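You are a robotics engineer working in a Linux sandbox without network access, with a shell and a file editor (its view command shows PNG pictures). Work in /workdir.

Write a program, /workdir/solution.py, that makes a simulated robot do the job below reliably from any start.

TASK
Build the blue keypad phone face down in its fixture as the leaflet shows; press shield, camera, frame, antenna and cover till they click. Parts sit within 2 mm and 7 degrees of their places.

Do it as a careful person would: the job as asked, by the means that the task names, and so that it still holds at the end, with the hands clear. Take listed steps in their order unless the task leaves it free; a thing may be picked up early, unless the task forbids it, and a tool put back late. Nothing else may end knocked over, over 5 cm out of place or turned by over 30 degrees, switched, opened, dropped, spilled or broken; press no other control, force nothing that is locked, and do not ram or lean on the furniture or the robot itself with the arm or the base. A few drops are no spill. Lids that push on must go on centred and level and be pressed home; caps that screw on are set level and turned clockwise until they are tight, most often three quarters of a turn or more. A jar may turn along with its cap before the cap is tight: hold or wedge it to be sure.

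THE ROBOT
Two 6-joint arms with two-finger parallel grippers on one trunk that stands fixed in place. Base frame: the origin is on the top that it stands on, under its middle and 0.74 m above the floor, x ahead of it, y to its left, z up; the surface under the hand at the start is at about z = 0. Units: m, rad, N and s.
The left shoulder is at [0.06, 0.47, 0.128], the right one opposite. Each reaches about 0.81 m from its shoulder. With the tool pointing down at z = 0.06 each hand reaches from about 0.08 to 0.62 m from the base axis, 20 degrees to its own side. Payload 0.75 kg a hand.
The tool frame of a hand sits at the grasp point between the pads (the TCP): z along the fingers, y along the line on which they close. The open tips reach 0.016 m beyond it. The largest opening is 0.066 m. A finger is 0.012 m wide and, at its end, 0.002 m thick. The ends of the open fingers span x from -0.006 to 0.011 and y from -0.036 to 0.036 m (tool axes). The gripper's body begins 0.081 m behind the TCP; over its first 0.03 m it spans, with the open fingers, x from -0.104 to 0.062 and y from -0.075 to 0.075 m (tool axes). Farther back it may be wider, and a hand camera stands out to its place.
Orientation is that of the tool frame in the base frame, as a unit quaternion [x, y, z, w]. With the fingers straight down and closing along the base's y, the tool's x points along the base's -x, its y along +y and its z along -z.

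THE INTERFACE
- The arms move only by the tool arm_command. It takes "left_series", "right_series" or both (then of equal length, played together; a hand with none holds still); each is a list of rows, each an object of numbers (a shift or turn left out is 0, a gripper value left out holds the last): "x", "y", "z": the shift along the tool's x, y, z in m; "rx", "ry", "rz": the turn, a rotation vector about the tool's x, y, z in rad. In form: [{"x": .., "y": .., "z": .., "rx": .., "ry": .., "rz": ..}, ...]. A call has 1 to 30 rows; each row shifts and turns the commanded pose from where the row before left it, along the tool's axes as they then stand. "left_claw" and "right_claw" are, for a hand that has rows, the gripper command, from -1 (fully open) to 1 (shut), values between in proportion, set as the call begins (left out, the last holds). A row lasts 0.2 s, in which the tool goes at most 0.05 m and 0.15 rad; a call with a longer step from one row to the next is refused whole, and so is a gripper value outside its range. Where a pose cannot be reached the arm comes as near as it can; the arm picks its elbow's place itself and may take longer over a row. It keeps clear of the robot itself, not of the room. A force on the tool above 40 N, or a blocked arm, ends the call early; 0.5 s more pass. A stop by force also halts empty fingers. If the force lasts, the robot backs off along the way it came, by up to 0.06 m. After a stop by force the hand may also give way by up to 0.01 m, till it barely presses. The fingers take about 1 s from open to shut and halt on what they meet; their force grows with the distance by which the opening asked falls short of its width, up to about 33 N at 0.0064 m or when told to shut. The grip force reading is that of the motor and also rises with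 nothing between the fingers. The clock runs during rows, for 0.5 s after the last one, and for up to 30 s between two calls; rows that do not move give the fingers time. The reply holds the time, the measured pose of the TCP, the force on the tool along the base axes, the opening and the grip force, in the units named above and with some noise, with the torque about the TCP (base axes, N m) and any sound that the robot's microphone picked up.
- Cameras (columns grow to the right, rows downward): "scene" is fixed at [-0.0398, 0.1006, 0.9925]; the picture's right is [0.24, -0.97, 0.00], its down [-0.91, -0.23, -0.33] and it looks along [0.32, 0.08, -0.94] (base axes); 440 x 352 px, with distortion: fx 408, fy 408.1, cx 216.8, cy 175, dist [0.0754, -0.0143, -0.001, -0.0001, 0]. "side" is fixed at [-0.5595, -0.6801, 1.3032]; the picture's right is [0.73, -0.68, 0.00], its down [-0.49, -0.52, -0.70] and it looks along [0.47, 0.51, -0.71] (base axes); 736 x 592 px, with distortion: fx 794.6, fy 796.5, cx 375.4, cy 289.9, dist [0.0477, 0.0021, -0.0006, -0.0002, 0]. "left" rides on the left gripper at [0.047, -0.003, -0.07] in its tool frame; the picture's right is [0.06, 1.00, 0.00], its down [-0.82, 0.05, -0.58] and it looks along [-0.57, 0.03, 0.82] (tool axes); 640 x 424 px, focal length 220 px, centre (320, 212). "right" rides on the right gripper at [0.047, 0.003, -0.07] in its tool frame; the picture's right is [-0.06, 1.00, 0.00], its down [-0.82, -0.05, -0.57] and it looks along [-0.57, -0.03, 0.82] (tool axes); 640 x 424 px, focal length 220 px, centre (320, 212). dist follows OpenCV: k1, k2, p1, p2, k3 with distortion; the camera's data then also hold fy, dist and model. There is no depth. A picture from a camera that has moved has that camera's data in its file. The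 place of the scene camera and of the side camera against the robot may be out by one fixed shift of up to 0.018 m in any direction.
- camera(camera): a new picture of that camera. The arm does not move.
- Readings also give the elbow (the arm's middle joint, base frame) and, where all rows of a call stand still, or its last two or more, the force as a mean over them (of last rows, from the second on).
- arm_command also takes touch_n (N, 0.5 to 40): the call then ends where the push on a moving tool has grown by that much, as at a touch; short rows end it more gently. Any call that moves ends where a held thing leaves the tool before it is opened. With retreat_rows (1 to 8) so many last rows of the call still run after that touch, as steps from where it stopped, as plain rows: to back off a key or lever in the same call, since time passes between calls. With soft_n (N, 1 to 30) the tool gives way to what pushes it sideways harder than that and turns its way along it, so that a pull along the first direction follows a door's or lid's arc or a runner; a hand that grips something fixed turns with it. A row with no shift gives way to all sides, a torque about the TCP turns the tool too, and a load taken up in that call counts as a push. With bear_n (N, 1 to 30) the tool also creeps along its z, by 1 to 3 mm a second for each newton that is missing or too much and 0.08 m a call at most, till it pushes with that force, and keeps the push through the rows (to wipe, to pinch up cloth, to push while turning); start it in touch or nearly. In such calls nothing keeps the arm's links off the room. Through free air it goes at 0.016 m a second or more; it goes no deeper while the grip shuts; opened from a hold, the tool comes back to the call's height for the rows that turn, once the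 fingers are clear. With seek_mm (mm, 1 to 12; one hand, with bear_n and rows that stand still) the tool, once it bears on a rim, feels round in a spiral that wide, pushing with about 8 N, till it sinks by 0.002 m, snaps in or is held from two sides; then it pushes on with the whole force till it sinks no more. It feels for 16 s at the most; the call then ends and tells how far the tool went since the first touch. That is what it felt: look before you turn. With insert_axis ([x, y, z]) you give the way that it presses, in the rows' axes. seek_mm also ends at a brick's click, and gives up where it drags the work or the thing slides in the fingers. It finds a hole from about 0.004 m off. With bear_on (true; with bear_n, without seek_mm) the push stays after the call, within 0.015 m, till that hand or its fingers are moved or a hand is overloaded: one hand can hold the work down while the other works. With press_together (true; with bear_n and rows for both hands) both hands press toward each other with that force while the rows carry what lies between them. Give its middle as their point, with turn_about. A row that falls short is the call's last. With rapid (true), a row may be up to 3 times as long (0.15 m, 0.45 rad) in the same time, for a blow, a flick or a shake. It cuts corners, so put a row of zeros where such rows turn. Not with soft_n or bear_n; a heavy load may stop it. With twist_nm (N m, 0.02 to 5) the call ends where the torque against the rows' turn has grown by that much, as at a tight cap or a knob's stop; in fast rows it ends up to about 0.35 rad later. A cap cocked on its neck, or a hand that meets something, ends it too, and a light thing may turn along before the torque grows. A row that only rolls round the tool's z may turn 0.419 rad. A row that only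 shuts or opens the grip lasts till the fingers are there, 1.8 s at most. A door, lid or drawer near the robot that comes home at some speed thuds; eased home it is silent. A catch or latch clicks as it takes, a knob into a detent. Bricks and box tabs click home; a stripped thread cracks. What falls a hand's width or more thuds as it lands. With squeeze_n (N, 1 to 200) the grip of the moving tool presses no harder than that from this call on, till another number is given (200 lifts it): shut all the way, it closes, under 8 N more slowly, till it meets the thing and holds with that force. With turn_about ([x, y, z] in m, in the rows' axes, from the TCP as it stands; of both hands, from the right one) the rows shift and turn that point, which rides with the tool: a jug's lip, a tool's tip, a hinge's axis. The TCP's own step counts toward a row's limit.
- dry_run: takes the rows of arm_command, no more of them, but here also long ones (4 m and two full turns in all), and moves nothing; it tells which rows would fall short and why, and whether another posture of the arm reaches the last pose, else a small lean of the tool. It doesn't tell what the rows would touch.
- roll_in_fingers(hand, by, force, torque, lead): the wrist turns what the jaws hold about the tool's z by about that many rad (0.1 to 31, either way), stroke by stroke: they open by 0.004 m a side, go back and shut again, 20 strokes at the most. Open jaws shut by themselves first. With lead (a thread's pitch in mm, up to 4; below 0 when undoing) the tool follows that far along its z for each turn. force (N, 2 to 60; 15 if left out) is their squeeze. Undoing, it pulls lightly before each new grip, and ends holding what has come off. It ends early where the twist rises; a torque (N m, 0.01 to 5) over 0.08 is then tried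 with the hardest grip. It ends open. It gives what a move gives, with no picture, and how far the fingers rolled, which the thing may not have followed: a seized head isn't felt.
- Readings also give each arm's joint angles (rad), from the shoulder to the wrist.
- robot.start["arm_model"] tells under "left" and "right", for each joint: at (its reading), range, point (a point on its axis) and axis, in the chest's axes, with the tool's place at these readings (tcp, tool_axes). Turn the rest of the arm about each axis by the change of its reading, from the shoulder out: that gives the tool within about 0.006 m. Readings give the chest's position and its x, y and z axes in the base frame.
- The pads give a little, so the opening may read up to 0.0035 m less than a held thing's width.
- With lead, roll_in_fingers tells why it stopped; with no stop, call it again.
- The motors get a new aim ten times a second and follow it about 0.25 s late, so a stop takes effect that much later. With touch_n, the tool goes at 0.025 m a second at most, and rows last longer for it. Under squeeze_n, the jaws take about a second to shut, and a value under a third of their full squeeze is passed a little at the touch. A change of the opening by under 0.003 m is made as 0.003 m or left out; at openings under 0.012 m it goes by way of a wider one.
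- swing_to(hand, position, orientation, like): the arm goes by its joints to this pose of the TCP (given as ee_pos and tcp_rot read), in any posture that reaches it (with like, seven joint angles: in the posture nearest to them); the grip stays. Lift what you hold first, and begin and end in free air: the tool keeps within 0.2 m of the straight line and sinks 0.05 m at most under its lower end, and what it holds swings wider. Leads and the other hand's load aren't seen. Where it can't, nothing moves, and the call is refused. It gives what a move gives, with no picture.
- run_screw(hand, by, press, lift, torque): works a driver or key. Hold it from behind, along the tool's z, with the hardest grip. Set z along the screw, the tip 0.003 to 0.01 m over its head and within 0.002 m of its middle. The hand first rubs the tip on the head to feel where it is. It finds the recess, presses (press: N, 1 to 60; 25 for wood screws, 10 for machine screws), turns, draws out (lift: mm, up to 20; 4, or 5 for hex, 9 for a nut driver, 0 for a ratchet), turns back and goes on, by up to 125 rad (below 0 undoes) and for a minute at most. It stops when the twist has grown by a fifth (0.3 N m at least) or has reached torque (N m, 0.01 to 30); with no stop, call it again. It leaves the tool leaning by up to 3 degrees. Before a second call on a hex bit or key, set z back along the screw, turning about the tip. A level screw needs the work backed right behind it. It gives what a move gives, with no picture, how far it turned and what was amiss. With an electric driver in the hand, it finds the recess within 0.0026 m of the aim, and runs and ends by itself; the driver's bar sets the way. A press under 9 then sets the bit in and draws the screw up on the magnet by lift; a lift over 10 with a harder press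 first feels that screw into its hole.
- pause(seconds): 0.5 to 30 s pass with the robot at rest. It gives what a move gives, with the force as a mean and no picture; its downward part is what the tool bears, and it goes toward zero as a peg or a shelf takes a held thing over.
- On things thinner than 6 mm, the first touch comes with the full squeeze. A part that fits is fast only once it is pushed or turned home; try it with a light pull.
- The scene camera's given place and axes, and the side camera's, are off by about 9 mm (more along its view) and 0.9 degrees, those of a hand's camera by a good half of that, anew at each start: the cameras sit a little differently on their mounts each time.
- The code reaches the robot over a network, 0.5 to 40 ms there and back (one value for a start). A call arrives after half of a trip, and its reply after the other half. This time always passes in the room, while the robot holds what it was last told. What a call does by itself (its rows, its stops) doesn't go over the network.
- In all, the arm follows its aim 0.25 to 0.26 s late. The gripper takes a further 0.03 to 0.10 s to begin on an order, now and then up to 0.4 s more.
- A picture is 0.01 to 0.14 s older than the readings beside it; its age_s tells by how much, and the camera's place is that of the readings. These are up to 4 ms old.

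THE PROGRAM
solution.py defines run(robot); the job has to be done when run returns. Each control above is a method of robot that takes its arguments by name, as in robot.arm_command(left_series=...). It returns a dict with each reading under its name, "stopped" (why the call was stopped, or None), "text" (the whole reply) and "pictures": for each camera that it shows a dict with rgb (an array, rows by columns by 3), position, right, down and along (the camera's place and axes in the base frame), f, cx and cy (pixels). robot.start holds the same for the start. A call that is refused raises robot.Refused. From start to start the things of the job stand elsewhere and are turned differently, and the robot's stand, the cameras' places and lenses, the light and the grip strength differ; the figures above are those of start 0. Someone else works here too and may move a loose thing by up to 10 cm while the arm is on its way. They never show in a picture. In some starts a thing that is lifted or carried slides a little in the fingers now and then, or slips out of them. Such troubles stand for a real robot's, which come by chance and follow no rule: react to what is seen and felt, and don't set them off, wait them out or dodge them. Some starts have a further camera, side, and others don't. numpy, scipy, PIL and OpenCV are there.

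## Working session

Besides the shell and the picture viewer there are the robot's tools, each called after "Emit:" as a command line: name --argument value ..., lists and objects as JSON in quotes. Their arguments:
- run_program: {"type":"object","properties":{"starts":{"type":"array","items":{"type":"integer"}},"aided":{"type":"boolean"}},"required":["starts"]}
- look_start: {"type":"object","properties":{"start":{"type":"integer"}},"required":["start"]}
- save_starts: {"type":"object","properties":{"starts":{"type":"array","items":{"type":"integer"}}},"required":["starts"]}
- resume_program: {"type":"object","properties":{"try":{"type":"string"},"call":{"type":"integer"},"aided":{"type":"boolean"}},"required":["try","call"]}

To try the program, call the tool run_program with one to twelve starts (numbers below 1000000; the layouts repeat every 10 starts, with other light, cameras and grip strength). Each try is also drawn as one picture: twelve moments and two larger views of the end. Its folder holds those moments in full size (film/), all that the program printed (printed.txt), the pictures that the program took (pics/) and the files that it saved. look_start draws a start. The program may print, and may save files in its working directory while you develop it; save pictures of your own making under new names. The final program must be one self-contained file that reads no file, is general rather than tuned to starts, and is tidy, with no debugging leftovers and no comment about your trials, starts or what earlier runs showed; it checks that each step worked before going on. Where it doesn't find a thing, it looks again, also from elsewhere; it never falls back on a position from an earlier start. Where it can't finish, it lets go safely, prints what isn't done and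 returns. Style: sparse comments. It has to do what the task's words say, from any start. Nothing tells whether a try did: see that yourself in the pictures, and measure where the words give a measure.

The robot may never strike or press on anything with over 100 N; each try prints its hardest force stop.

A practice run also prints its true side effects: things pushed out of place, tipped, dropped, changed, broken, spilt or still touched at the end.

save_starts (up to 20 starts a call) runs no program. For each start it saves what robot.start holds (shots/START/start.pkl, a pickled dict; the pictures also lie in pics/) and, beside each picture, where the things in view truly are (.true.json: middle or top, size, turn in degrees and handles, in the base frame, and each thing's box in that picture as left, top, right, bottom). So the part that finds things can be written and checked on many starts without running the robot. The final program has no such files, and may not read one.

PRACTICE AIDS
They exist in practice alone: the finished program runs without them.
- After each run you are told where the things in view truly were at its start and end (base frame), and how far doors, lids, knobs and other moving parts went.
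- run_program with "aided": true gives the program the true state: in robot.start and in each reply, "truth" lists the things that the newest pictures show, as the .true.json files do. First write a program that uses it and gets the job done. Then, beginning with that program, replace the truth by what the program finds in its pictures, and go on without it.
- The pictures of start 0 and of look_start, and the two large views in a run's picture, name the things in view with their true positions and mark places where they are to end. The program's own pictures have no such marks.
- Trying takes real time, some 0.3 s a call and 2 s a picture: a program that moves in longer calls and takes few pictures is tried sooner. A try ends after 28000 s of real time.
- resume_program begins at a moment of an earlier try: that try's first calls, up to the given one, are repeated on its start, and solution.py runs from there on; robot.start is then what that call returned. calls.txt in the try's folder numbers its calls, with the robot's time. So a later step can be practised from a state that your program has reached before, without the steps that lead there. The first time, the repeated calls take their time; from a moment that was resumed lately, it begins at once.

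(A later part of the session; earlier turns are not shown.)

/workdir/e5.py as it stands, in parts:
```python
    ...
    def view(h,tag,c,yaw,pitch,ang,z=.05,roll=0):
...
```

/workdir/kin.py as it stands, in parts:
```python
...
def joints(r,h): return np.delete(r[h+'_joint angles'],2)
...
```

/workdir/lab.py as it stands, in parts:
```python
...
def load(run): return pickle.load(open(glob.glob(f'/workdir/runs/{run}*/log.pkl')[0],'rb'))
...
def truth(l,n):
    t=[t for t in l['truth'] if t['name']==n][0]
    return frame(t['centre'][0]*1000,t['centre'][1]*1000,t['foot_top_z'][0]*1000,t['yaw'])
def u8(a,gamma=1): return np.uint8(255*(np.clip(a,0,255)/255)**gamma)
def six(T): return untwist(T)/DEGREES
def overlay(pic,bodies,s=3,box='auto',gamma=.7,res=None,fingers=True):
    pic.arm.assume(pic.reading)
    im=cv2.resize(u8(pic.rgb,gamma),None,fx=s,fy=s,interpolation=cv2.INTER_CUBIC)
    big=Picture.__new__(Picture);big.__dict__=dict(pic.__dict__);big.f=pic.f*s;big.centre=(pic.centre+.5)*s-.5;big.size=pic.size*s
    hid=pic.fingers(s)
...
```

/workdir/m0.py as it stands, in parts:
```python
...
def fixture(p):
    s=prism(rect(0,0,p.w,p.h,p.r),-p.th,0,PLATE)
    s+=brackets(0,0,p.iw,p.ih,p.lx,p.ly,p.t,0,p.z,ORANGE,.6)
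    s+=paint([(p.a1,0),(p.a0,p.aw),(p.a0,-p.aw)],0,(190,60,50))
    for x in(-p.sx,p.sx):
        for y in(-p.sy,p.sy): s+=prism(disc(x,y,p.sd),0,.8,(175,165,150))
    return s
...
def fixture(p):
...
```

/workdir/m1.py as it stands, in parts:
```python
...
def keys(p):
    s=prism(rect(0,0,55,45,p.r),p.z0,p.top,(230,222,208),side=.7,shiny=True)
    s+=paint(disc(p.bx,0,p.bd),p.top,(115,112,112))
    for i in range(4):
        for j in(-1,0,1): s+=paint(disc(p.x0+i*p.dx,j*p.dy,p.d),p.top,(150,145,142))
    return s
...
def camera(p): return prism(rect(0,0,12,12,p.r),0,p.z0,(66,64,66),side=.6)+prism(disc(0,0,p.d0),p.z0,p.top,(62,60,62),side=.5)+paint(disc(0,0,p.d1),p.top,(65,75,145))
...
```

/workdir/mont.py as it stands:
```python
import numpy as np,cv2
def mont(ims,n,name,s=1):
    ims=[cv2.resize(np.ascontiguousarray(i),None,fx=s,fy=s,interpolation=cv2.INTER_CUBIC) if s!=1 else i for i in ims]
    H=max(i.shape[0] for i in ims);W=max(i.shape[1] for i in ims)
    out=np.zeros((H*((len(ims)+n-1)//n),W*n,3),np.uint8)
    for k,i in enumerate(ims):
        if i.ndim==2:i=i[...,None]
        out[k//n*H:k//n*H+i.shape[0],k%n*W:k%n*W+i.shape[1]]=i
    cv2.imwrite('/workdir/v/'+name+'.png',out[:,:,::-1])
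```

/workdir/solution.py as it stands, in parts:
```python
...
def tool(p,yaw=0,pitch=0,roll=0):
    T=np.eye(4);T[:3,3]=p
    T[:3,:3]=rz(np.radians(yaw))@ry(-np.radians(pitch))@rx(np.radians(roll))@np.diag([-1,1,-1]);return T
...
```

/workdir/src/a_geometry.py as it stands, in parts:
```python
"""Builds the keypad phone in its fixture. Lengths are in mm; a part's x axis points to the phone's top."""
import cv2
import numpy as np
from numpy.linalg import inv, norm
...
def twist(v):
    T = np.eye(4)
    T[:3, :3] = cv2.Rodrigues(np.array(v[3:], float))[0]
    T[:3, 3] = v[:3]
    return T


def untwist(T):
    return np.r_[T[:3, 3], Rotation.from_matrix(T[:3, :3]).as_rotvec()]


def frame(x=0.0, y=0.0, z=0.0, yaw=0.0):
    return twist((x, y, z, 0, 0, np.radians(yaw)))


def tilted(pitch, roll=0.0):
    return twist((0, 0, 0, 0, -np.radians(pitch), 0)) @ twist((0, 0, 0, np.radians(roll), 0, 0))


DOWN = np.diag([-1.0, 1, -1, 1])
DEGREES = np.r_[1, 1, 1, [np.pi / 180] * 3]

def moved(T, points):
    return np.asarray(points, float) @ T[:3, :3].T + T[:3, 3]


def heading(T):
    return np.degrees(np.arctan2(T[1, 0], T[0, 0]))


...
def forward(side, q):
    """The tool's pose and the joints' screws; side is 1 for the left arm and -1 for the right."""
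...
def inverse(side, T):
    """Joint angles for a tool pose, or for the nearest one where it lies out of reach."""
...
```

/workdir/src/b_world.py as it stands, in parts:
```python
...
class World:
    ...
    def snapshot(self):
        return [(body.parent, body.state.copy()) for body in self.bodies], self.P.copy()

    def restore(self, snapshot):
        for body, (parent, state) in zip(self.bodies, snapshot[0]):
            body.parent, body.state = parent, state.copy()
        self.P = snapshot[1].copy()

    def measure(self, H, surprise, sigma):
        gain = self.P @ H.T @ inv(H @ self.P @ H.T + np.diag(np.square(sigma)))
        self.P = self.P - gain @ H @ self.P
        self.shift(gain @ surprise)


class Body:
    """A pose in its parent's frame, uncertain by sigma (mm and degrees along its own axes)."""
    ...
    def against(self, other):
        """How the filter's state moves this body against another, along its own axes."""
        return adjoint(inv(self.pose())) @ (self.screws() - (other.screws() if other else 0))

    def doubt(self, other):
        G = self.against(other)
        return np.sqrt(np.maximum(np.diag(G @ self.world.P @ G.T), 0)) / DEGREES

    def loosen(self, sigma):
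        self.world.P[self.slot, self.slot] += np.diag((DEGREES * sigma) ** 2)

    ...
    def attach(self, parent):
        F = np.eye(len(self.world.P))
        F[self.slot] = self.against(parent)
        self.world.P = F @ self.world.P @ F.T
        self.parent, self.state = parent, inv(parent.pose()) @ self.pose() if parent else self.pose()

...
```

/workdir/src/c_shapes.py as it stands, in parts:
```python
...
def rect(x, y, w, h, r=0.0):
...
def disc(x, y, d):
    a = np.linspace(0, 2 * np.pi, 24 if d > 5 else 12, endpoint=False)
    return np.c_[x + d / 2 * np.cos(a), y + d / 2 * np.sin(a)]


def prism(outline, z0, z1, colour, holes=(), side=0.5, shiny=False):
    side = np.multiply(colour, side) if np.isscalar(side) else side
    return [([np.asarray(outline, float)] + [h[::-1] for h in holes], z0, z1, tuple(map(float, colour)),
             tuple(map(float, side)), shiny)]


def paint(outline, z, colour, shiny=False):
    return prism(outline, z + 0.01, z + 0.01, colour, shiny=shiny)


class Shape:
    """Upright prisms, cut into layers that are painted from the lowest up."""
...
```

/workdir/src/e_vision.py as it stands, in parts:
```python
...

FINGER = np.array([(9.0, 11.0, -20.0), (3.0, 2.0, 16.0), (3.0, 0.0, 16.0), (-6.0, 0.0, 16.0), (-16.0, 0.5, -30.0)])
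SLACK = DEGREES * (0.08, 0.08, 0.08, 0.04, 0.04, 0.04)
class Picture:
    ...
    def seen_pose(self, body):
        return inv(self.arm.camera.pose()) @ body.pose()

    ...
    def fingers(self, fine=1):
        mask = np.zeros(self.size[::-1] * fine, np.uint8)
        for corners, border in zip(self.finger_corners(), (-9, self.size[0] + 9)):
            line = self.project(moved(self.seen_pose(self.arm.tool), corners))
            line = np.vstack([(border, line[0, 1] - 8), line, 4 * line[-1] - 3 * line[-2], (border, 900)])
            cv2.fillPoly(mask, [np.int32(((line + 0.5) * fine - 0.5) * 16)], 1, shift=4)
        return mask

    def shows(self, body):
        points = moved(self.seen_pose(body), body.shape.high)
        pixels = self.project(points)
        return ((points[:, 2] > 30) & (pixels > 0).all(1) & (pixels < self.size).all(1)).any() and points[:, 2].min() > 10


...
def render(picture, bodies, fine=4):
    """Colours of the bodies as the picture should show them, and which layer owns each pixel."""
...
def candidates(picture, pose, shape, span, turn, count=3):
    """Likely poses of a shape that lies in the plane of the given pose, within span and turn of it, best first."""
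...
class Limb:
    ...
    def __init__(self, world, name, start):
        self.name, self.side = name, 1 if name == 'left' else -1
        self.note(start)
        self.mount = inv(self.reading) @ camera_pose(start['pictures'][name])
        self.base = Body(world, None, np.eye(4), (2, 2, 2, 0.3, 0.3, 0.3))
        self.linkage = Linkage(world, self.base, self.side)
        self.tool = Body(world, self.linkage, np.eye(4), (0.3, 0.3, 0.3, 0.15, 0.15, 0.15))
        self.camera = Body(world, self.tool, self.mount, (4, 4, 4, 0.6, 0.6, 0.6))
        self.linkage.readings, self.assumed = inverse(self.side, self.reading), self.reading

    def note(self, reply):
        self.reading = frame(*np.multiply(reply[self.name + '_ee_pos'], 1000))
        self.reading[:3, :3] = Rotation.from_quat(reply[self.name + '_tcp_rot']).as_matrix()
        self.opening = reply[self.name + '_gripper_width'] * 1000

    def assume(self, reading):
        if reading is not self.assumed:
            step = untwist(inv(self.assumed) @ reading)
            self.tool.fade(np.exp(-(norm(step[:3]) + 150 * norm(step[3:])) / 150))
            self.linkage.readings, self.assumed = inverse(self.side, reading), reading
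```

```bash
cd /workdir && cat > src/d_models.py <<'E'
# ---------------------------------------------------------------- the kit

BOARD, BLUE, STEEL, GOLD = (200, 185, 155), (70, 95, 150), (170, 160, 150), (215, 165, 80)
GREY, BLACK, WHITE, ORANGE = (85, 85, 88), (30, 28, 28), (225, 215, 200), (215, 110, 45)
CASE = rect(0, 0, 134, 56, 7)
CAVITY = rect(0, 0, 130.8, 52.8, 5.4)


def brackets(x, y, w, h, long_x, long_y, thick, z0, z1, colour, side=1.0, inset=0.0):
    out = []
    for sx in (-1, 1):
        for sy in (-1, 1):
            out += prism(rect(x + sx * (w - long_x) / 2, y + sy * (h + thick + inset) / 2, long_x, thick - inset), z0, z1, colour, side=side)
            out += prism(rect(x + sx * (w + thick + inset) / 2, y + sy * (h - long_y) / 2, thick - inset, long_y), z0, z1, colour, side=side)
    return out


def fixture_model():
    out = prism(rect(0, 0, 182, 90.8, 6), -6, 0, (150, 140, 135)) + paint([(89.9, 0), (77, 11), (77, -11)], 0, (190, 60, 50))
    out += brackets(0, 0, 134.8, 56.8, 22, 22, 5.9, 0, 2.45, np.multiply(ORANGE, 0.8), 0.7)
    out += brackets(0, 0, 134.8, 56.8, 22, 22, 5.9, 2.45, 4.9, ORANGE, 0.75, 1.7)
    for x in (-83, 83):
        for y in (-37.1, 37.1):
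            out += prism(disc(x, y, 7.7), 0, 0.8, (185, 175, 165), shiny=True)
    return out


def shell_model():
    dark = np.multiply(BLUE, 0.6)
    out = prism(CASE, 0, 1.5, BLUE, [rect(-26, 0, 51, 41)]) + prism(CASE, 1.5, 7.1, BLUE, [CAVITY])
    out += paint(rect(30, 0, 40, 32), 1.5, (95, 100, 95))
    for x, pin in ((-59.5, 16.5), (58, -16.5)):
        out += prism(disc(x, pin, 5.6), 1.5, 5.6, BLUE) + prism(disc(x, -pin, 5.6), 1.5, 5.6, BLUE)
        out += prism(disc(x, pin, 2.6), 5.6, 8.9, np.multiply(BLUE, 0.8))
    for x, w, h, long_x, long_y in ((30, 44.7, 36.7, 7, 7), (58.9, 8.7, 16.7, 4.35, 3), (-59.8, 7.7, 12.7, 3.85, 3)):
        out += brackets(x, 0, w, h, long_x, long_y, 1.1, 1.5, 2.7, dark)
    return out


def main_board_model():
    out = prism(rect(0, 0, 126, 44, 3), 0, 1, (45, 110, 60), [disc(58, -16.5, 3.5), disc(-59.5, 16.5, 3.5)])
    for x, w, h, top in ((-38, 17, 20, 3), (-17, 17, 20, 3), (-59.6, 6, 8, 3.7)):
        out += prism(rect(x, 0, w, h), 1, top, STEEL)
    out += prism(rect(13, 3, 10.5, 10.5), 1, 2.3, (70, 62, 62)) + prism(rect(22, -6, 6, 8), 1, 2.3, (70, 62, 62))
    return out + brackets(16, 0, 27.6, 31.6, 6, 6, 0.8, 1, 3.3, STEEL, 0.6) + brackets(49, 0, 13, 13, 4, 4, 0.8, 1, 3.7, BLACK, 0.6)


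def inner_frame_model():
    dark = np.multiply(GREY, 0.6)
    out = prism(CASE, 0, 5.6, GREY, [CAVITY]) + prism(CASE, 5.6, 6.8, GREY, [rect(49, 0, 13.8, 13.8)])
    out += prism(CASE, 6.8, 8.5, GREY, [CAVITY]) + paint(rect(-17, 0, 52, 30, 1), 6.8, WHITE)
    for x, y, w, h, long_x, long_y, top in ((-17, 0, 60.7, 40.7, 9, 9, 9.5), (-56.5, 0, 11.6, 42.6, 5.8, 4, 9.1),
                                            (58, 16, 8.7, 12.7, 4.35, 3, 8.5)):
        out += brackets(x, y, w, h, long_x, long_y, 0.9, 6.8, top, dark)
    for y, d in ((-12.5, 20.8), (14, 12.8)):
        out += prism(disc(29, y, d + 1.6), 6.8, 9.4, dark, [disc(29, y, d)], 1)
    for y in (-4, 0, 4):
        out += prism(rect(14.1, y, 1.6, 2.4), 6.8, 9.8, GOLD)
    return out


def cover_model():
    out = prism(CASE, 0, 8.8, BLUE) + prism(rect(0, 0, 133, 55, 6.5), 8.8, 9.4, BLUE, side=1)
    out += paint(disc(49, 0, 12), 9.4, WHITE) + paint(disc(49, 0, 8.7), 9.41, BLACK)
    for k in range(-2, 3):
        out += paint(rect(29 + 3 * k, -12.5, 1.2, 14 - 2 * abs(k)), 9.4, (55, 55, 60))
    return out


def display_model():
    out = prism(rect(0, 0, 44, 36, 1), 0, 4, (175, 170, 165), side=0.75, shiny=True)
    out += paint(rect(-16.7, 0, 8.6, 22), 4, (225, 140, 35)) + paint(rect(3, 0, 23.4, 13.8), 4, WHITE, True)
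    return out + paint(rect(2.7, 0.6, 16.8, 6.6), 4.01, (125, 118, 105))


def key_sheet_model():
    out = prism(rect(0, 0, 55, 45, 2), 1.8, 5.5, WHITE, side=0.7, shiny=True) + paint(disc(19.7, 0, 10.9), 5.5, (115, 112, 112))
    for x in -19.95 + 9.56 * np.arange(4):
        for y in (-12.45, 0, 12.45):
            out += paint(disc(x, y, 6.8), 5.5, (150, 145, 142))
    return out


def padded_model(w, h, colour):
    out = prism(rect(0, 0, w, h, 1.4), 0, 3.8, colour)
    return out + paint(rect(0, h / 4, 1.8, 1.8), 3.8, GOLD) + paint(rect(0, -h / 4, 1.8, 1.8), 3.8, GOLD)


def shield_model():
    out = prism(rect(0, 0, 26, 30, 0.8), 0, 3, (165, 155, 145), side=0.7, shiny=True)
    return out + [dot for x in (-8, 0, 8) for y in (-10, 0, 10) for dot in paint(disc(x, y, 1.3), 3, BLACK)]


def camera_model():
    out = prism(rect(0, 0, 12, 12, 0.8), 0, 6.7, (66, 64, 66), side=0.6) + prism(disc(0, 0, 8), 6.7, 10.3, (62, 60, 62))
    return out + paint(disc(0, 0, 4.7), 10.3, (65, 75, 145))


def torch_model():
    return prism(rect(0, 0, 8, 12, 1), 0, 6, WHITE, side=0.65) + paint(disc(0, 0, 5), 6, (230, 195, 60))


def motor_model():
    return prism(disc(0, 0, 12), 0, 5.1, (160, 150, 138), side=0.85, shiny=True) + paint(disc(0, 0, 9), 5.1, (70, 120, 185))


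def ringer_model():
    out = prism(disc(0, 0, 20), 0, 5.8, (55, 52, 52), side=0.7) + paint(disc(0, 0, 17), 5.8, (130, 128, 128))
    return out + paint(disc(0, 0, 8), 5.81, (175, 168, 158), True)


def battery_model():
    return prism(rect(0, 0, 60, 40, 1.4), 0, 7, WHITE, side=0.6) + paint(rect(27.6, 0, 4.75, 39.6), 7, (70, 65, 62))


def antenna_model():
    out, turns = prism(rect(0, 0, 11, 42, 1.7), 0, 5.8, (165, 45, 35), side=0.6), (18.2, 8.1, 0, -8.1, -18.2)
    for y in turns:
        out += paint(rect(0, y, 7.4, 1.4), 5.8, GOLD)
    for x, a, b in zip((3, -3, 3, -3), turns, turns[1:]):
        out += paint(rect(x, (a + b) / 2, 1.4, a - b), 5.8, GOLD)
    return out


def shifted(prisms, x, y, z, yaw):
    T = frame(x, y, z, yaw)
    return [([loop @ T[:2, :2].T + (x, y) for loop in loops], z0 + z, z1 + z, *rest) for loops, z0, z1, *rest in prisms]


@dataclass
class Kind:
    name: str
    model: list
    board: str          # the board that it comes on
    stored: tuple       # x, y, z and turn on that board
    stand: tuple        # size of the block under it there
    holder: str
    seat: tuple         # x, y, z in the holder
    guides: float       # how far the seat's guides rise above the part's foot
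    grip: tuple         # x and height of the fingertips on the part
    turns: int = 1      # in how many turns it looks the same; 0 if round
    clicks: bool = False


KIT = [
    Kind('front shell', shell_model(), 'large', (0, -126, 7, 2), None, 'fixture', (0, 0, 0), 5, (0, 2.0)),
    Kind('display', display_model(), 'small', (-52, -102, 7, 3), (41.7, 33), 'front shell', (30, 0, 1.5), 2, (0, 1.2)),
    Kind('key sheet', key_sheet_model(), 'small', (40, -102, 7, -3), (53, 42), 'front shell', (-26, 0, -0.2), 2, (0, 2.9)),
    Kind('microphone', padded_model(7, 12, (65, 135, 65)), 'small', (-22, -34, 7, 0), (5.4, 8.5), 'front shell', (-59.8, 0, 1.5), 2, (1.5, 1.8), 2),
    Kind('earpiece', padded_model(8, 16, (60, 57, 58)), 'small', (-66, -34, 7, 0), (5.4, 13), 'front shell', (58.9, 0, 1.5), 2, (-1, 1.8), 2),
    Kind('main board', main_board_model(), 'large', (0, -42, 7, -2), None, 'front shell', (0, 0, 5.6), 3.5, (8, -1.5)),
    Kind('shield', shield_model(), 'small', (28, -34, 7, 4), (24, 27), 'main board', (16, 0, 1), 2.5, (0, 0.9), 2, True),
    Kind('camera', camera_model(), 'small', (76, -34, 7, 0), (9.5, 9.5), 'main board', (49, 0, 1), 2.8, (0, 3.5), 4, True),
    Kind('inner frame', inner_frame_model(), 'large', (0, 42, 0, 1), None, 'front shell', (0, 0, 7.1), 5, (0, 2.5), 1, True),
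    Kind('torch', torch_model(), 'small', (44, 26, 7, 0), (6.5, 8.5), 'inner frame', (58, 16, 6.8), 2.5, (0, 3.2), 2),
    Kind('motor', motor_model(), 'small', (-6, 26, 7, 0), (7.5, 7.5), 'inner frame', (29, 14, 6.8), 2.7, (0, 3.0), 0),
    Kind('ringer', ringer_model(), 'small', (-62, 26, 7, 0), (13.5, 13.5), 'inner frame', (29, -12.5, 6.8), 2.7, (0, 3.2), 0),
    Kind('battery', battery_model(), 'small', (26, 96, 7, 3), (57.7, 36.7), 'inner frame', (-17, 0, 6.8), 2.8, (0, 3.0)),
    Kind('antenna', antenna_model(), 'small', (-62, 96, 7, -3), (9, 38.5), 'inner frame', (-56.5, 0, 6.8), 2.5, (0, 3.0), 2, True),
    Kind('back cover', cover_model(), 'large', (0, 126, 0, -1), None, 'inner frame', (0, 0, 8), 6, (0, 3.5), 1, True),
]


def stands_model(board):
    return [block for kind in KIT if kind.board == board and kind.stand
            for block in shifted(prism(rect(0, 0, *kind.stand), -7, 0, (62, 57, 50), side=1), *kind.stored)]


def stocked_model(board):
    return [layer for kind in KIT if kind.board == board for layer in shifted(kind.model, *kind.stored)]


E
python - <<'E'
s=open('/workdir/src/a_geometry.py').read()
s=s.replace('import cv2\n','from dataclasses import dataclass\n\nimport cv2\n')
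open('/workdir/src/a_geometry.py','w').write(s)
s=open('/workdir/src/e_vision.py').read()
s=s.replace("FINGER = np.array([(9.0, 11.0, -20.0), (3.0, 2.0, 16.0), (3.0, 0.0, 16.0), (-6.0, 0.0, 16.0), (-16.0, 0.5, -30.0)])",
"FINGER = np.array([(14.9, 14.5, -15), (8.5, 1.35, 15.8), (8.5, 0, 15.8), (-1.45, 0, 15.8), (-16.2, 4.1, -25)])")
s=s.replace("""        self.tool = Body(world, self.linkage, np.eye(4), (0.3, 0.3, 0.3, 0.15, 0.15, 0.15))
""","""        self.wrist = Body(world, self.linkage, np.eye(4), (1, 1, 1, 0.3, 0.3, 0.3))
        self.tool = Body(world, self.wrist, np.eye(4), (0.35, 0.35, 0.35, 0.15, 0.15, 0.15))
""")
open('/workdir/src/e_vision.py','w').write(s)
E
python - <<'E'
import json,glob,numpy as np
for s in range(10):
    d={}
    for f in glob.glob(f'/workdir/shots/{s}/**/*.true.json',recursive=True):
        j=json.load(open(f));j=j if isinstance(j,list) else j.get('things',j)
        for t in j: d[t['name']]=t
    print(s,[(n[:5],int(1000*np.hypot(d[n]['centre'][0]-.06,d[n]['centre'][1]-.47)),int(1000*np.hypot(d[n]['centre'][0]-.06,d[n]['centre'][1]+.47))) for n in('display module','key sheet','earpiece','antenna block') if n in d],[(d[n]['centre'][:2],d[n]['yaw']) for n in('front shell','back cover') if n in d])
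E
```

```text
0 [('displ', 464, 480), ('key s', 556, 388), ('earpi', 464, 504), ('anten', 518, 544)] [([0.216, 0.339], -75.0), ([0.462, 0.396], -78.0)]
1 [('displ', 569, 428), ('key s', 659, 380), ('earpi', 544, 491), ('anten', 549, 603)] [([0.211, 0.334], -67.0), ([0.446, 0.425], -70.0)]
2 [('displ', 546, 414), ('key s', 637, 336), ('earpi', 533, 461), ('anten', 562, 541)] [([0.231, 0.444], -89.0), ([0.483, 0.439], -92.0)]
3 [('displ', 456, 544), ('key s', 522, 453), ('earpi', 500, 553), ('anten', 612, 563)] [([0.22, 0.403], -103.0), ([0.463, 0.338], -106.0)]
4 [('displ', 552, 445), ('key s', 643, 365), ('earpi', 557, 491), ('anten', 617, 571)] [([0.231, 0.371], -83.0), ([0.482, 0.395], -86.0)]
5 [('displ', 483, 527), ('key s', 567, 440), ('earpi', 504, 564), ('anten', 590, 624)] [([0.222, 0.368], -97.0), ([0.471, 0.329], -100.0)]
6 [('displ', 456, 508), ('key s', 533, 418), ('earpi', 487, 517), ('anten', 586, 525)] [([0.219, 0.4], -98.0), ([0.467, 0.355], -101.0)]
7 [('displ', 529, 440), ('key s', 618, 351), ('earpi', 539, 472), ('anten', 606, 528)] [([0.22, 0.421], -89.0), ([0.472, 0.418], -92.0)]
8 [('displ', 522, 462), ('key s', 604, 372), ('earpi', 545, 489), ('anten', 631, 535)] [([0.225, 0.344], -81.0), ([0.475, 0.375], -84.0)]
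9 [('displ', 540, 455), ('key s', 632, 389), ('earpi', 529, 511), ('anten', 564, 606)] [([0.229, 0.43], -96.0), ([0.479, 0.393], -99.0)]
```

```bash
cd /workdir && cat > t16.py <<'E'
from lab import *
import kin
for s in(2,16):
    L=load(f'009_start{s}')+load(f'008_start{s}');X=[];Y=[]
    for l in L:
        r=l['r'];q=kin.joints(r,'left');T,S=forward(1,q);f=np.array(r['left_force']);m=np.array(r['left_ft_torque'])
        tau=S[:3].T@f/1000+S[3:].T@(m+np.cross(T[:3,3]/1000,f));X.append(q-l['cmd']);Y.append(tau)
    X=np.array(X);Y=np.array(Y)
    for j in range(6):
        k,c=np.polyfit(X[:,j],Y[:,j],1);print(s,j+1,'kp %.1f  zero at %.1f mrad  corr %.2f  tau range %.2f %.2f'%(k,-c/k*1e3,np.corrcoef(X[:,j],Y[:,j])[0,1],*np.percentile(Y[:,j],[5,95])))
E
python t16.py
```

```text
2 1 kp 19.3  zero at 0.6 mrad  corr 0.40  tau range -0.42 0.30
2 2 kp 18.4  zero at 1.1 mrad  corr 0.42  tau range -0.72 0.72
2 3 kp 117.1  zero at 1.2 mrad  corr 0.78  tau range -1.43 1.49
2 4 kp 8.9  zero at -10.3 mrad  corr 0.26  tau range -0.18 0.19
2 5 kp -48.0  zero at 1.9 mrad  corr -0.30  tau range -0.95 0.87
2 6 kp 5.5  zero at 3.2 mrad  corr 0.52  tau range -0.08 0.08
16 1 kp 22.5  zero at -0.6 mrad  corr 0.45  tau range -0.40 0.37
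16 2 kp 18.7  zero at 2.5 mrad  corr 0.36  tau range -0.80 0.78
16 3 kp 128.4  zero at -5.0 mrad  corr 0.85  tau range -1.57 1.68
16 4 kp 8.5  zero at -7.1 mrad  corr 0.21  tau range -0.23 0.17
16 5 kp -47.2  zero at 5.0 mrad  corr -0.27  tau range -1.03 0.93
16 6 kp 4.8  zero at 3.8 mrad  corr 0.54  tau range -0.07 0.06
```

```bash
cd /workdir && cat > src/f_arm.py <<'E'
# ---------------------------------------------------------------- arms

TIP = frame(3.5, 0, 15.8) @ DOWN                        # between the fingertips, z up along the fingers
PLAY = np.array([4, 11, 8, 4, 2, 5]) / 1000             # how far friction holds each joint back, rad
WIND_UP = np.array([3, 0, 0, 4, 0, 6]) / 1000           # takes up the play of joints that rest in a descent
STIFFNESS = np.array([43, 265, 227, 10.4, 37, 10.4]) * 1000
LOWEST, HIGHEST = np.array([-3, -1.2, 0.62, -3, 0.2, -2.95]), np.array([3, 1.2, 3.05, 3, 2.15, 2.95])


class Trouble(Exception):
    pass


def raised(T, height):
    return frame(z=height) @ T


def between(A, B, step, turn):
    v = untwist(inv(A) @ B)
    n = int(np.ceil(max(norm(v[:3]) / step, norm(v[3:]) / turn, 1e-6)))
    return [A @ twist(v * k / n) for k in range(1, n + 1)]


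class Arm(Limb):
    """Moves the fingertips to true poses, allowing for the readings' errors and the joints' sag and play."""

    def __init__(self, robot, world, name):
        super().__init__(world, name, robot.start)
        self.robot, self.held = robot, None
        self.sag, self.trend = np.array([0, -9, 0, 8, -1, 0]) / 1000, np.zeros(6)
        self.rebase()

    def rebase(self):
        self.command, self.aim = self.reading, inverse(self.side, self.reading)

    def tips(self):
        self.assume(self.reading)
        return self.tool.pose() @ TIP

    def joints_for(self, tips):
        T = inv(self.base.pose()) @ tips @ inv(self.wrist.state @ self.tool.state @ TIP)
        return inverse(self.side, T) - self.linkage.state

    def reaches(self, tips):
        return all(((LOWEST < q) & (q < HIGHEST)).all() for q in (self.joints_for(tips), self.joints_for(raised(tips, 25))))

    def rows_through(self, path, load=0.0):
        rows = []
        for q in path:
            self.trend = np.where(np.abs(q - self.aim) > 3e-4, np.sign(q - self.aim), self.trend)
            self.aim = q
            for T in between(self.command, forward(self.side, q + self.sag + PLAY * self.trend + load)[0], 49, 0.148):
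                v = untwist(inv(self.command) @ T)
                rows.append(dict(zip(('x', 'y', 'z', 'rx', 'ry', 'rz'), map(float, np.r_[v[:3] / 1000, v[3:]]))))
                self.command = T
        return rows

    def line(self, q, goal, step):
        start, end = forward(self.side, q)[0], forward(self.side, self.joints_for(goal))[0]
        return [inverse(self.side, T) for T in between(start, end, step, 0.11)]

    def send(self, rows, **options):
        """Plays the rows; tells whether all of them ran."""
        self.heard = ''
        for first in range(0, len(rows), 30):
            reply = self.robot.arm_command(**{self.name + '_series': rows[first:first + 30]}, **options)
            self.note(reply)
            self.force = np.array(reply.get(self.name + '_mean force', reply[self.name + '_force']))
            self.heard += reply['text']
            if reply['stopped'] or 'out of reach' in reply['text']:
                self.rebase()
                return False
        return True

    def go(self, *goals, step=35, rest=1):
        path = [self.aim]
        for goal in goals:
            path += self.line(path[-1], goal, step)
        return self.send(self.rows_through(path[1:]) + [{}] * rest)

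    def learn(self, gain):
        self.sag += gain * np.clip(self.aim - inverse(self.side, self.reading), -0.015, 0.015)

    def travel(self, goal, height=55):
        """Up, across and down."""
        here = self.tips()
        level = max(height, min(here[2, 3], goal[2, 3]))
        if norm(goal[:2, 3] - here[:2, 3]) < 15:
            level = min(here[2, 3], goal[2, 3])
        route = [raised(T, level - T[2, 3]) for T in (here, goal) if T[2, 3] < level - 1]
        if not self.go(*route, goal):
            raise Trouble(f'the {self.name} arm was stopped on its way')
        self.learn(0.5)

    def settle(self, goal, lift, tolerance, tries=6):
        """Comes down on the goal from above, again and again, till the tips are within the tolerance."""
        for _ in range(tries):
            above = self.joints_for(raised(goal, lift))
            way = [above - WIND_UP, above] + self.line(above, goal, max(lift / 3, 2.5))
            if not self.send(self.rows_through(way) + [{}]):
                return False
            miss = six(inv(goal) @ self.tips())
            if norm(miss[:2]) < tolerance and abs(miss[2]) < tolerance + 0.5 and norm(miss[3:]) < 0.35 + tolerance / 2:
                return True
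            self.learn(0.8)
        return False

    def grip(self, opening):
        self.send([{}], squeeze_n=14, **{self.name + '_claw': float(np.clip(1 - opening / 33, -1, 1))})

    def picture(self):
        picture = Picture(self.robot.camera(camera=self.name)['pictures'][self.name], self)
        self.reading = picture.reading
        self.assume(self.reading)
        return picture


E
python - <<'E'
s=open('/workdir/src/a_geometry.py').read()
s=s.replace('''def moved(T''','''def six(T):
    return untwist(T) / DEGREES


def moved(T''')
open('/workdir/src/a_geometry.py','w').write(s)
E
cat > src/g_task.py <<'E'
# ---------------------------------------------------------------- the job

PARK = {'left': frame(330, 340, 150, -45), 'right': frame(260, -330, 140, 60)}
GOOD = 0.48


def viewpoint(point, yaw, distance, pitch=0.0, roll=0.0):
    """The fingertips' pose from which the hand camera has the point in plain view."""
    in_view = frame(47 - 0.2 * distance, 0, 0.98 * distance - 70)
    return frame(*point, yaw) @ tilted(pitch, roll) @ DOWN @ inv(in_view) @ TIP


class Part(Body):
    def __init__(self, world, kind, board):
        super().__init__(world, board, frame(*kind.stored), (0.3, 0.3, 0.1, 0.1, 0.1, 0.5), Shape(kind.model))
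        self.kind, self.width, self.placed = kind, 2 * self.shape.half[1], False

    def loosen_by(self, x, y, z, tilt, turn):
        self.loosen((x, y, z, tilt, tilt, turn if self.kind.turns else 0))


class Job:
    def __init__(self, robot):
        self.world = world = World()
        self.left, self.right = Arm(robot, world, 'left'), Arm(robot, world, 'right')
        lying = (50, 50, 1.5, 0.15, 0.15, 30)
        self.fixture = Body(world, None, frame(z=7.5), lying, Shape(fixture_model()))
        self.boards = {'large': Body(world, None, frame(z=6), lying),
                       'small': Body(world, None, frame(z=6), lying, Shape(stands_model('small')))}
        self.parts = {kind.name: Part(world, kind, self.boards[kind.board]) for kind in KIT}
        self.found, self.covered = set(), set()

    # ------------------------------------------------------------ looking

    def in_view(self, picture):
        bodies = [self.fixture, self.boards['small'], *self.parts.values()]
        return [body for body in bodies if body.shape and body not in self.covered and self.located(body)
                and picture.shows(body) and norm(picture.seen_pose(body)[:3, 3]) < 130 + 4 * body.shape.radius + 110]

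    def located(self, body):
        return body in self.found or body.parent is not None and self.located(body.parent)

    def update(self, picture, reaches=(5, 3.5, 2.5)):
        picture.arm.assume(picture.reading)
        bodies = self.in_view(picture)
        for part in self.parts.values():
            part.match, part.seen = 0.0, 0
        if bodies:
            fit(picture, bodies, reaches)

    def look(self, arm, reaches=(5, 3.5, 2.5)):
        picture = arm.picture()
        self.update(picture, reaches)
        return picture

    def discover(self, picture, body, middle):
        """Searches the table round a point for the fixture or a stocked board."""
        if body is self.fixture:
            shape, group = body.shape, [body]
        else:
            name = next(name for name, board in self.boards.items() if board is body)
            shape = Shape(stocked_model(name))
            group = [part for part in self.parts.values() if part.parent is body] + [body] * bool(body.shape)
        level, arm = body.state[2, 3], picture.arm
        arm.assume(picture.reading)
        errors = (0,) if arm.camera.doubt(None)[2] < 4 else (-14, 0, 14)
        options = sorted((c for error in errors for c in candidates(picture, frame(*middle, level + error), shape, 190, 180, 2)),
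                         key=lambda c: -c[0])
        before, results = self.world.snapshot(), []
        for _, pose in options[:3]:
            body.put(None, raised(pose, level - pose[2, 3]), body.sigma)
            self.world.measure(body.against(arm.camera)[:3], (0, 0, pose[2, 3] - level), (2, 2, 7))
            self.world.measure(body.against(arm.camera)[5:], [0], [0.04])
            fit(picture, group, (10, 7, 5, 3.5, 2.5))
            seen = sum(member.seen for member in group)
            results.append((sum(member.match * member.seen for member in group) / (seen + 25), self.world.snapshot()))
            self.world.restore(before)
        score, best = max(results, key=lambda result: result[0], default=(0, None))
        if score > GOOD:
            self.world.restore(best)
            self.found.add(body)
        return score > GOOD

    def survey(self, arm, body, spots, yaw):
        for spot in spots:
            arm.travel(viewpoint((*spot, 0), yaw, 290), 150)
            if self.discover(arm.picture(), body, spot):
                return
        raise Trouble('the fixture or a parts board was not found')

    def calibrate(self, arm, target, yaw, others=()):
        """Views from several sides tell the errors of the arm's readings and of its camera's place."""
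        pictures, doubts = [], self.world.P.copy()
        views = [(0, 210, 0, 0, 66), (45, 170, 12, 0, 66), (25, 140, -20, 18, 45), (-45, 150, -15, -5, 25), (-25, 135, 18, -18, 66)]
        for turn, distance, pitch, roll, opening in views:
            pose = viewpoint(target, yaw + turn, distance, pitch, roll)
            if arm.reaches(pose):
                arm.grip(opening)
                arm.travel(pose)
                picture = arm.picture()
                self.world.P += 0
                self.update(picture, (20, 13, 8, 5, 3.5, 2.5) if len(pictures) < 3 else (10, 7, 4, 2.5))
                pictures.append(picture)
        self.world.P = doubts
        for picture in pictures:
            self.update(picture)
        for picture in pictures:
            fit(picture, [arm.tool], (10, 6, 4, 2.5), finger_edges)

    def begin(self):
        left, right, small = self.left, self.right, self.boards['small']
        self.found |= {left.tool, right.tool}
        right.travel(PARK['right'], 200)
        self.survey(left, self.fixture, [(310, 170), (310, 60), (310, 290), (430, 170), (220, 170)], -90)
        self.calibrate(left, self.fixture.pose()[:3, 3], -90)
        self.survey(left, self.boards['large'], [(350, 390), (350, 290), (350, 490)], -90)
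        left.travel(PARK['left'])
        self.survey(right, small, [(280, -70), (280, -170), (200, 0), (380, -70)], 90)
        self.calibrate(right, small.pose()[:3, 3] - (20, 20, 0), 75)
        right.travel(PARK['right'])

    # ------------------------------------------------------------ handling

    def grasp_for(self, arm, part, pitch=0):
        x, height = part.kind.grip
        level = frame(*part.pose()[:3, 3], heading(part.pose()))
        flip = 180 * (arm is self.right)
        return level @ frame(x, 0, height + 5 * np.sin(np.radians(pitch)), flip) @ tilted(pitch)

    def pick(self, arm, part, pitch=0):
        arm.grip(min(part.width + 10, 66))
        arm.travel(raised(self.grasp_for(arm, part, pitch), 28))
        part.loosen_by(0.7, 0.7, 0.05, 0.1, 1)
        self.look(arm, (12, 8, 5, 3.5, 2.5))
        clear = part.shape.top - part.kind.grip[1] + 3
        arm.settle(raised(self.grasp_for(arm, part, pitch), clear + 3), 5, 1.2)
        self.look(arm)
        if part.match < GOOD:
            raise Trouble(f'the {part.kind.name} is not where it was')
        arm.settle(self.grasp_for(arm, part, pitch), clear, 0.6)
        arm.grip(0)
        arm.assume(arm.reading)
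        part.loosen_by(0.3, 2, 0.25, 1.5, 5)
        part.attach(arm.tool)
        off = six(inv(part.state) @ TIP)
        H = part.against(arm.tool)
        self.world.measure(H[1:2], [off[1]], [0.25])
        if part.kind.turns:
            self.world.measure(H[5:], [np.radians((heading(inv(part.state) @ TIP) + 90) % 180 - 90)], [0.01])
        arm.held = part
        arm.go(raised(arm.tips(), 22), step=8)
        self.look(arm)

    def seat_of(self, part):
        holder = self.parts.get(part.kind.holder, self.fixture)
        return holder, holder.pose() @ frame(*part.kind.seat)

    def tips_for(self, arm, pose):
        return pose @ inv(arm.held.state) @ TIP

    def let_go(self, arm, holder):
        part = arm.held
        arm.assume(arm.reading)
        part.attach(holder)
        part.loosen_by(0.6, 0.6, 0.6, 2, 2)
        arm.grip(part.width + 3)
        arm.held = None
        arm.go(raised(arm.tips(), 28), step=6)

    def place(self, part):
        arm = self.left
        seat = lambda height: self.tips_for(arm, raised(self.seat_of(part)[1], height))
        arm.travel(seat(14))
        part.loosen_by(0.7, 0.1, 0.3, 1, 0.3)
        self.look(arm)
        arm.settle(seat(9), 4, 1.0)
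        self.look(arm)
        arm.settle(seat(part.kind.guides + 1), 6, 0.4)
        self.look(arm)
        arm.go(seat(-1.5), step=1.5)
        self.look(arm)
        self.let_go(arm, self.seat_of(part)[0])
        self.look(arm)


def run(robot):
    job = Job(robot)
    job.begin()
E
cat > z_dev.py <<'E'


# ======== dev only
import pickle, os, time
np.set_printoptions(precision=2, suppress=True, linewidth=200)
TN={'front shell':'front shell','display':'display module','key sheet':'key sheet','microphone':'microphone','earpiece':'earpiece','main board':'green main board','shield':'shield can','camera':'camera module','inner frame':'inner frame','torch':'torch lamp','motor':'vibration motor','ringer':'ringer speaker','battery':'white battery','antenna':'antenna block','back cover':'back cover'}
LOG=open('dev.txt','w') if not os.environ.get('NOLOG') else None
def say(*a):
    print(*a,file=LOG,flush=True)
class Recorder:
    def __init__(s,robot,replay=()):
        s.robot=robot;s.Refused=robot.Refused;s.f=open('calls.pkl','wb');s.n=0;s.t=0;s.replay=iter(replay);s.truth={}
        first=next(s.replay,None);s.start=first if first else robot.start;pickle.dump(s.start,s.f)
    def __getattr__(s,name):
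        def call(**k):
            old=next(s.replay,None)
            if old: assert old[0]==name,(s.n,old[0],name);r=old[2]
            else: r=getattr(s.robot,name)(**k)
            s.n+=1;s.t=r.get('time',s.t);s.last=r
            small=dict(r)
            if 'pictures' in r: small['pictures']={c:dict(p,rgb=cv2.imencode('.png',p['rgb'])[1]) for c,p in r['pictures'].items()}
            pickle.dump((name,k,small),s.f);s.f.flush()
            for t in r.get('truth') or []: s.truth[t['name']]=t
            extra=[l for l in r['text'].splitlines() if not l.startswith(('left_','right_','time','chest','picture'))] if name!='camera' else []
            if r.get('stopped') or extra: say('  !',s.n,r.get('stopped'),extra)
            return r
        return call
def recorded(path,upto):
    with open(path,'rb') as f:
        yield pickle.load(f)
        for i in range(upto):
            try: n,k,r=pickle.load(f)
            except EOFError: return
            if 'pictures' in r: r['pictures']={c:dict(p,rgb=cv2.imdecode(p['rgb'],1)) for c,p in r['pictures'].items()}
            yield n,k,r
def sketch(pic,bodies,s=2):
    im=cv2.resize(np.uint8(255*(pic.rgb/255)**.7),None,fx=s,fy=s,interpolation=cv2.INTER_CUBIC)
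    big=Picture.__new__(Picture);big.__dict__=dict(pic.__dict__);big.f=pic.f*s;big.centre=(pic.centre+.5)*s-.5;big.size=pic.size*s
    hid=pic.fingers(s)
    if bodies:
        col,own,c,_=render(big,bodies,1)
        e=(np.abs(col[1:,1:]-col[:-1,1:]).sum(2)+np.abs(col[1:,1:]-col[1:,:-1]).sum(2))>12
        v,u=np.nonzero(e);v=v+c[1];u=u+c[0];k=(hid[v,u]==0)&((u+v)%3==0);im[v[k],u[k]]=(255,0,255)
    v,u=np.nonzero(hid-cv2.erode(hid,np.ones((3,3),np.uint8)));k=(u+v)%5==0;im[v[k],u[k]]=(0,255,255)
    return im
def wrap(cls,name,after=None,before=None):
    old=getattr(cls,name)
    def new(self,*a,**k):
        if before: before(self,*a,**k)
        r=old(self,*a,**k)
        if after: after(self,r,*a,**k)
        return r
    setattr(cls,name,new)
def label(job,b): return b.kind.name[:6] if hasattr(b,'kind') else 'fixt' if b is job.fixture else 'stands'
def after_update(job,r,pic,*a):
    R=job.left.robot;bs=job.in_view(pic);os.makedirs('ov',exist_ok=True)
    cv2.imwrite('ov/%04d.jpg'%R.n,sketch(pic,bs)[:,:,::-1],[cv2.IMWRITE_JPEG_QUALITY,88])
    say('  look',R.n,pic.arm.name[0],' '.join('%s %.2f/%d'%(label(job,b),b.match,b.seen) for b in bs if b.seen>5))
    p=getattr(job,'now',None)
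    if p is not None:
        t=R.truth.get(TN[p.kind.name]);P=p.pose()
        say('      tips->part',six(inv(pic.arm.tips())@P),'seat->part',six(inv(job.seat_of(p)[1])@P),'open %.1f'%pic.opening,'F',pic.arm.force,
            *(('true',np.r_[t['centre'][:2],t['foot_top_z'][0]]*1000-P[:3,3],t['yaw'],t['tilt']) if t else ()))
def after_settle(arm,r,goal,*a,**k): say('  settle',arm.robot.n,r,arm.robot.n-arm.n0,six(inv(goal)@arm.tips()),'sag',arm.sag*1000)
def after_go(arm,r,*goals,**k): say('  go',arm.robot.n,'t=%.0f'%arm.robot.t,r,goals[-1][:3,3],six(inv(goals[-1])@arm.tips()))
def after_cal(job,r,arm,*a,**k): say('calibrated',arm.name,arm.linkage.state*1000,six(inv(arm.mount)@arm.camera.state),six(arm.wrist.state),six(arm.base.state),'doubt',arm.camera.doubt(arm.tool),'fingers',arm.tool.match)
def after_disc(job,r,pic,body,*a): say('discover',job.left.robot.n,r,six(body.pose()));after_update(job,r,pic)
def step(name):
    def f(job,*a,**k):
        p=[x for x in a if isinstance(x,Part)]
        if p: job.now=p[0]
        say(name.upper(),job.left.robot.n,'t=%.0f'%job.left.robot.t,[x.kind.name if isinstance(x,Part) else x.name if isinstance(x,Arm) else x for x in a if not isinstance(x,(np.ndarray,Picture)) and (isinstance(x,(Part,Arm)) or not isinstance(x,Body))])
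    return f
wrap(Job,'update',after_update);wrap(Job,'calibrate',after_cal);wrap(Job,'discover',after_disc)
wrap(Arm,'settle',after_settle,lambda a,*x,**k:setattr(a,'n0',a.robot.n));wrap(Arm,'go',after_go)
wrap(Arm,'grip',lambda a,r,o,*x,**k:say('  grip',a.robot.n,o,'->%.1f'%a.opening,a.robot.last[a.name+'_gripper_force']))
for _n in('pick','place','stage','press','seek','refind','nudge','install'):
    if hasattr(Job,_n): wrap(Job,_n,before=step(_n))
E
cat > x1.py <<'E'
def run(robot):
    job=Job(Recorder(robot));job.begin()
    p=job.parts['front shell'];job.pick(job.left,p);job.place(p)
    p=job.parts['display'];job.pick(job.left,p);job.place(p)
E
cat > mk.sh <<'E'
#!/bin/sh
cd /workdir; if [ -n "$1" ]; then cat src/*.py z_dev.py $1 > solution.py; else cat src/*.py > solution.py; fi; python -c "import ast;ast.parse(open('solution.py').read())"; wc -l solution.py
E
chmod +x mk.sh; ./mk.sh x1.py
```

```text
1075 solution.py
```

Emit:
run_program --starts '[0]' --aided true

```text
start 0: the program crashed; ended at 24 s after 11 calls; force stops 0; side effects: none; picture: runs/010_start0/film.png
truly, at the start (base frame, m): front shell middle [0.216, 0.339, 0.018], turned -75.0 degrees; green main board middle [0.298, 0.358, 0.015], turned -79.0 degrees; display module middle [0.109, 0.008, 0.015], turned -88.0 degrees; key sheet middle [0.108, -0.084, 0.016], turned -94.0 degrees; earpiece middle [0.178, 0.021, 0.015], turned -91.0 degrees; microphone middle [0.177, -0.023, 0.015], turned -91.0 degrees; ringer speaker middle [0.238, 0.016, 0.016], turned -91.0 degrees; vibration motor middle [0.237, -0.04, 0.016], turned -91.0 degrees; torch lamp middle [0.236, -0.09, 0.016], turned -91.0 degrees; white battery middle [0.306, -0.073, 0.016], turned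 -88.0 degrees; shield can middle [0.176, -0.073, 0.015], turned -87.0 degrees; camera module middle [0.175, -0.121, 0.018], turned -91.0 degrees; inner frame middle [0.38, 0.377, 0.011], turned -76.0 degrees; antenna block middle [0.308, 0.015, 0.016], turned -94.0 degrees; back cover middle [0.462, 0.396, 0.011], turned -78.0 degrees; parts board middle [0.211, -0.045, 0.007], turned -91.0 degrees
truly, at the end (base frame, m): front shell middle [0.216, 0.339, 0.018], turned -75.0 degrees; green main board middle [0.298, 0.358, 0.015], turned -79.0 degrees; display module middle [0.109, 0.008, 0.015], turned -88.0 degrees; key sheet middle [0.108, -0.084, 0.016], turned -94.0 degrees; earpiece middle [0.178, 0.021, 0.015], turned -91.0 degrees; microphone middle [0.177, -0.023, 0.015], turned -91.0 degrees; ringer speaker middle [0.238, 0.016, 0.016], turned -91.0 degrees; vibration motor middle [0.237, -0.04, 0.016], turned -91.0 degrees; torch lamp middle [0.236, -0.09, 0.016], turned -91.0 degrees; white battery middle [0.306, -0.073, 0.016], turned -88.0 degrees; shield can middle [0.176, -0.073, 0.015], turned -87.0 degrees; camera module middle [0.175, -0.121, 0.018], turned -91.0 degrees; inner frame middle [0.38, 0.377, 0.011], turned -76.0 degrees; antenna block middle [0.308, 0.015, 0.016], turned -94.0 degrees; back cover middle [0.462, 0.396, 0.011], turned -78.0 degrees; brown mailer left inner wall middle [0.308, -0.354, 0.002], turned to 0.0 degrees (shut 90.0, open 0.0)
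truly, parts that move: brown mailer left inner wall turns from 90 (shut) to 0 (open) degrees: 0 at the start, 0 to 0 on the way, 0 at the end
Traceback (most recent call last):
  File "solution.py", line 1073, in run
    job=Job(Recorder(robot));job.begin()
                             ~~~~~~~~~^^
  File "solution.py", line 919, in begin
    self.survey(left, self.fixture, [(310, 170), (310, 60), (310, 290), (430, 170), (220, 170)], -90)
    ~~~~~~~~~~~^^^^^^^^^^^^^^^^^^^^^^^^^^^^^^^^^^^^^^^^^^^^^^^^^^^^^^^^^^^^^^^^^^^^^^^^^^^^^^^^^^^^^^
  File "solution.py", line 894, in survey
    raise Trouble('the fixture or a parts board was not found')
<run_path>.Trouble: the fixture or a parts board was not found
```

```bash
cd /workdir && head -30 runs/010_start0/dev.txt | cut -c1-220; cat > rp.py <<'E'
"offline replay: from rp import *; job=replay(run)"
import glob,os,sys
os.makedirs('/tmp/rp',exist_ok=True);os.chdir('/tmp/rp');sys.path.insert(0,'/workdir')
exec(''.join(open(f).read() for f in sorted(glob.glob('/workdir/src/*.py')))+open('/workdir/z_dev.py').read())
from mont import mont
class End(BaseException): pass
class Dead:
    Refused=KeyError
    def __getattr__(s,n):
        def f(**k): raise End()
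        return f
def calls(run,upto=10**6): return recorded(glob.glob(f'/workdir/runs/{run}/calls.pkl')[0],upto)
def replay(run,script,upto=10**6):
    job=Job(Recorder(Dead(),calls(run,upto)))
    try: script(job)
    except End: pass
    return job
E
cat > t17.py <<'E'
from rp import *
C=list(calls('010_start0'));print([(c[0],list(c[2].keys())[:6]) for c in C[1:4]]);print(C[2][2]['text']);print(C[3][2]['text'])
job=Job(Recorder(Dead(),C));a=job.left;pic=Picture(C[3][2]['pictures']['left'],a)
for e in(-14,0,14):
    t=time.time();print(e,[(round(s,2),six(T)) for s,T in candidates(pic,frame(310,170,7.5+e),job.fixture.shape,190,180,3)],time.time()-t)
mont([c[2]['pictures']['left']['rgb'] for c in C[1:] if c[0]=='camera'][:2],2,'a')
E
python t17.py
```

```text
  ! 1 None ["right joints allow a turn about the tool's z of: [3.491, -2.618]"]
  go 1 t=4 True [ 260. -330.  140.] [ 0.32  2.3  -0.67  1.1  -1.3   0.  ]
  ! 2 None ["left joints allow a turn about the tool's z of: [2.269, -3.665]"]
  go 2 t=7 True [310.  184.5 198.4] [ 2.83 -1.77 -0.98  0.08  0.24 -0.16]
discover 3 False [0.  0.  7.5 0.  0.  0. ]
  look 3 l 
  ! 4 None ["left joints allow a turn about the tool's z of: [2.443, -3.491]"]
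  go 4 t=11 True [310.   74.5 198.4] [-0.23  1.33 -1.87  0.16  0.49  0.16]
discover 5 False [0.  0.  7.5 0.  0.  0. ]
  look 5 l 
  ! 6 None ["left joints allow a turn about the tool's z of: [1.92, -4.014]"]
  go 6 t=16 True [310.  304.5 198.4] [-1.47 -1.78  2.17  0.49 -0.49  0.16]
discover 7 False [0.  0.  7.5 0.  0.  0. ]
  look 7 l 
  ! 8 None ["left joints allow a turn about the tool's z of: [2.094, -3.84]"]
  go 8 t=20 True [430.  184.5 198.4] [-0.7  -0.45 -1.   -0.16  0.    0.16]
discover 9 False [0.  0.  7.5 0.  0.  0. ]
  look 9 l 
  ! 10 None ["left joints allow a turn about the tool's z of: [2.443, -3.491]"]
  go 10 t=24 True [220.  184.5 198.4] [ 0.82 -0.89 -0.4   0.41 -0.08 -0.  ]
discover 11 False [0.  0.  7.5 0.  0.  0. ]
  look 11 l 
[('arm_command', ['stopped', 'text', 'time', 'left_ee_pos', 'left_tcp_rot', 'left_force']), ('arm_command', ['stopped', 'text', 'time', 'left_ee_pos', 'left_tcp_rot', 'left_force']), ('camera', ['stopped', 'text', 'taken', 'truth', 'pictures'])]
time: 7.3
left_ee_pos: [0.3082, 0.1781, 0.2132]
left_tcp_rot: [0.708, 0.706, 0.002, -0.001]
left_force: [-3.9, 3.6, -2.5]
left_ft_torque: [-0.05, -0.05, 0.01]
left_gripper_width: 0.0661
left_gripper_force: 0.0
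left_joint angles: [0.869, 0.082, 0.0, 1.52, -0.005, 1.543, -0.705]
left_elbow: [0.1141, 0.406, 0.422]
right_ee_pos: [0.2598, -0.3261, 0.1545]
right_tcp_rot: [-0.5, 0.866, 0.014, 0.004]
right_force: [-0.9, 0.5, 2.2]
right_ft_torque: [-0.03, 0.02, -0.07]
right_gripper_width: 0.0661
right_gripper_force: 0.1
right_joint angles: [0.602, -0.347, 0.0, 2.175, 0.028, 1.306, -0.454]
right_elbow: [0.0219, -0.496, 0.43]
left joints allow a turn about the tool's z of: [2.269, -3.665]
chest position: [0.0, -0.0, 0.1282]
chest axes: [[1.0, 0.0, 0.0], [0.0, 1.0, 0.0], [0.0, 0.0, 1.0]]
taken
-14 [(np.float32(0.45), array([363.33, 246.67,  -6.5 ,   0.  ,   0.  , 117.21])), (np.float32(0.42), array([363.33, 250.  ,  -6.5 ,   0.  ,   0.  , -62.79])), (np.float32(0.38), array([370.  , 243.33,  -6.5 ,   0.  ,   0.  , 138.14]))] 0.7325320243835449
0 [(np.float32(0.45), array([360.  , 250.  ,   7.5 ,   0.  ,   0.  , 117.21])), (np.float32(0.43), array([360.  , 250.  ,   7.5 ,   0.  ,   0.  , -62.79])), (np.float32(0.38), array([383.33, 256.67,   7.5 ,   0.  ,   0.  , 100.47]))] 0.7485930919647217
14 [(np.float32(0.45), array([356.67, 250.  ,  21.5 ,   0.  ,   0.  , 117.21])), (np.float32(0.42), array([356.67, 253.33,  21.5 ,   0.  ,   0.  , -62.79])), (np.float32(0.4), array([370.  , 256.67,  21.5 ,   0.  ,   0.  , 104.65]))] 0.7910356521606445
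```

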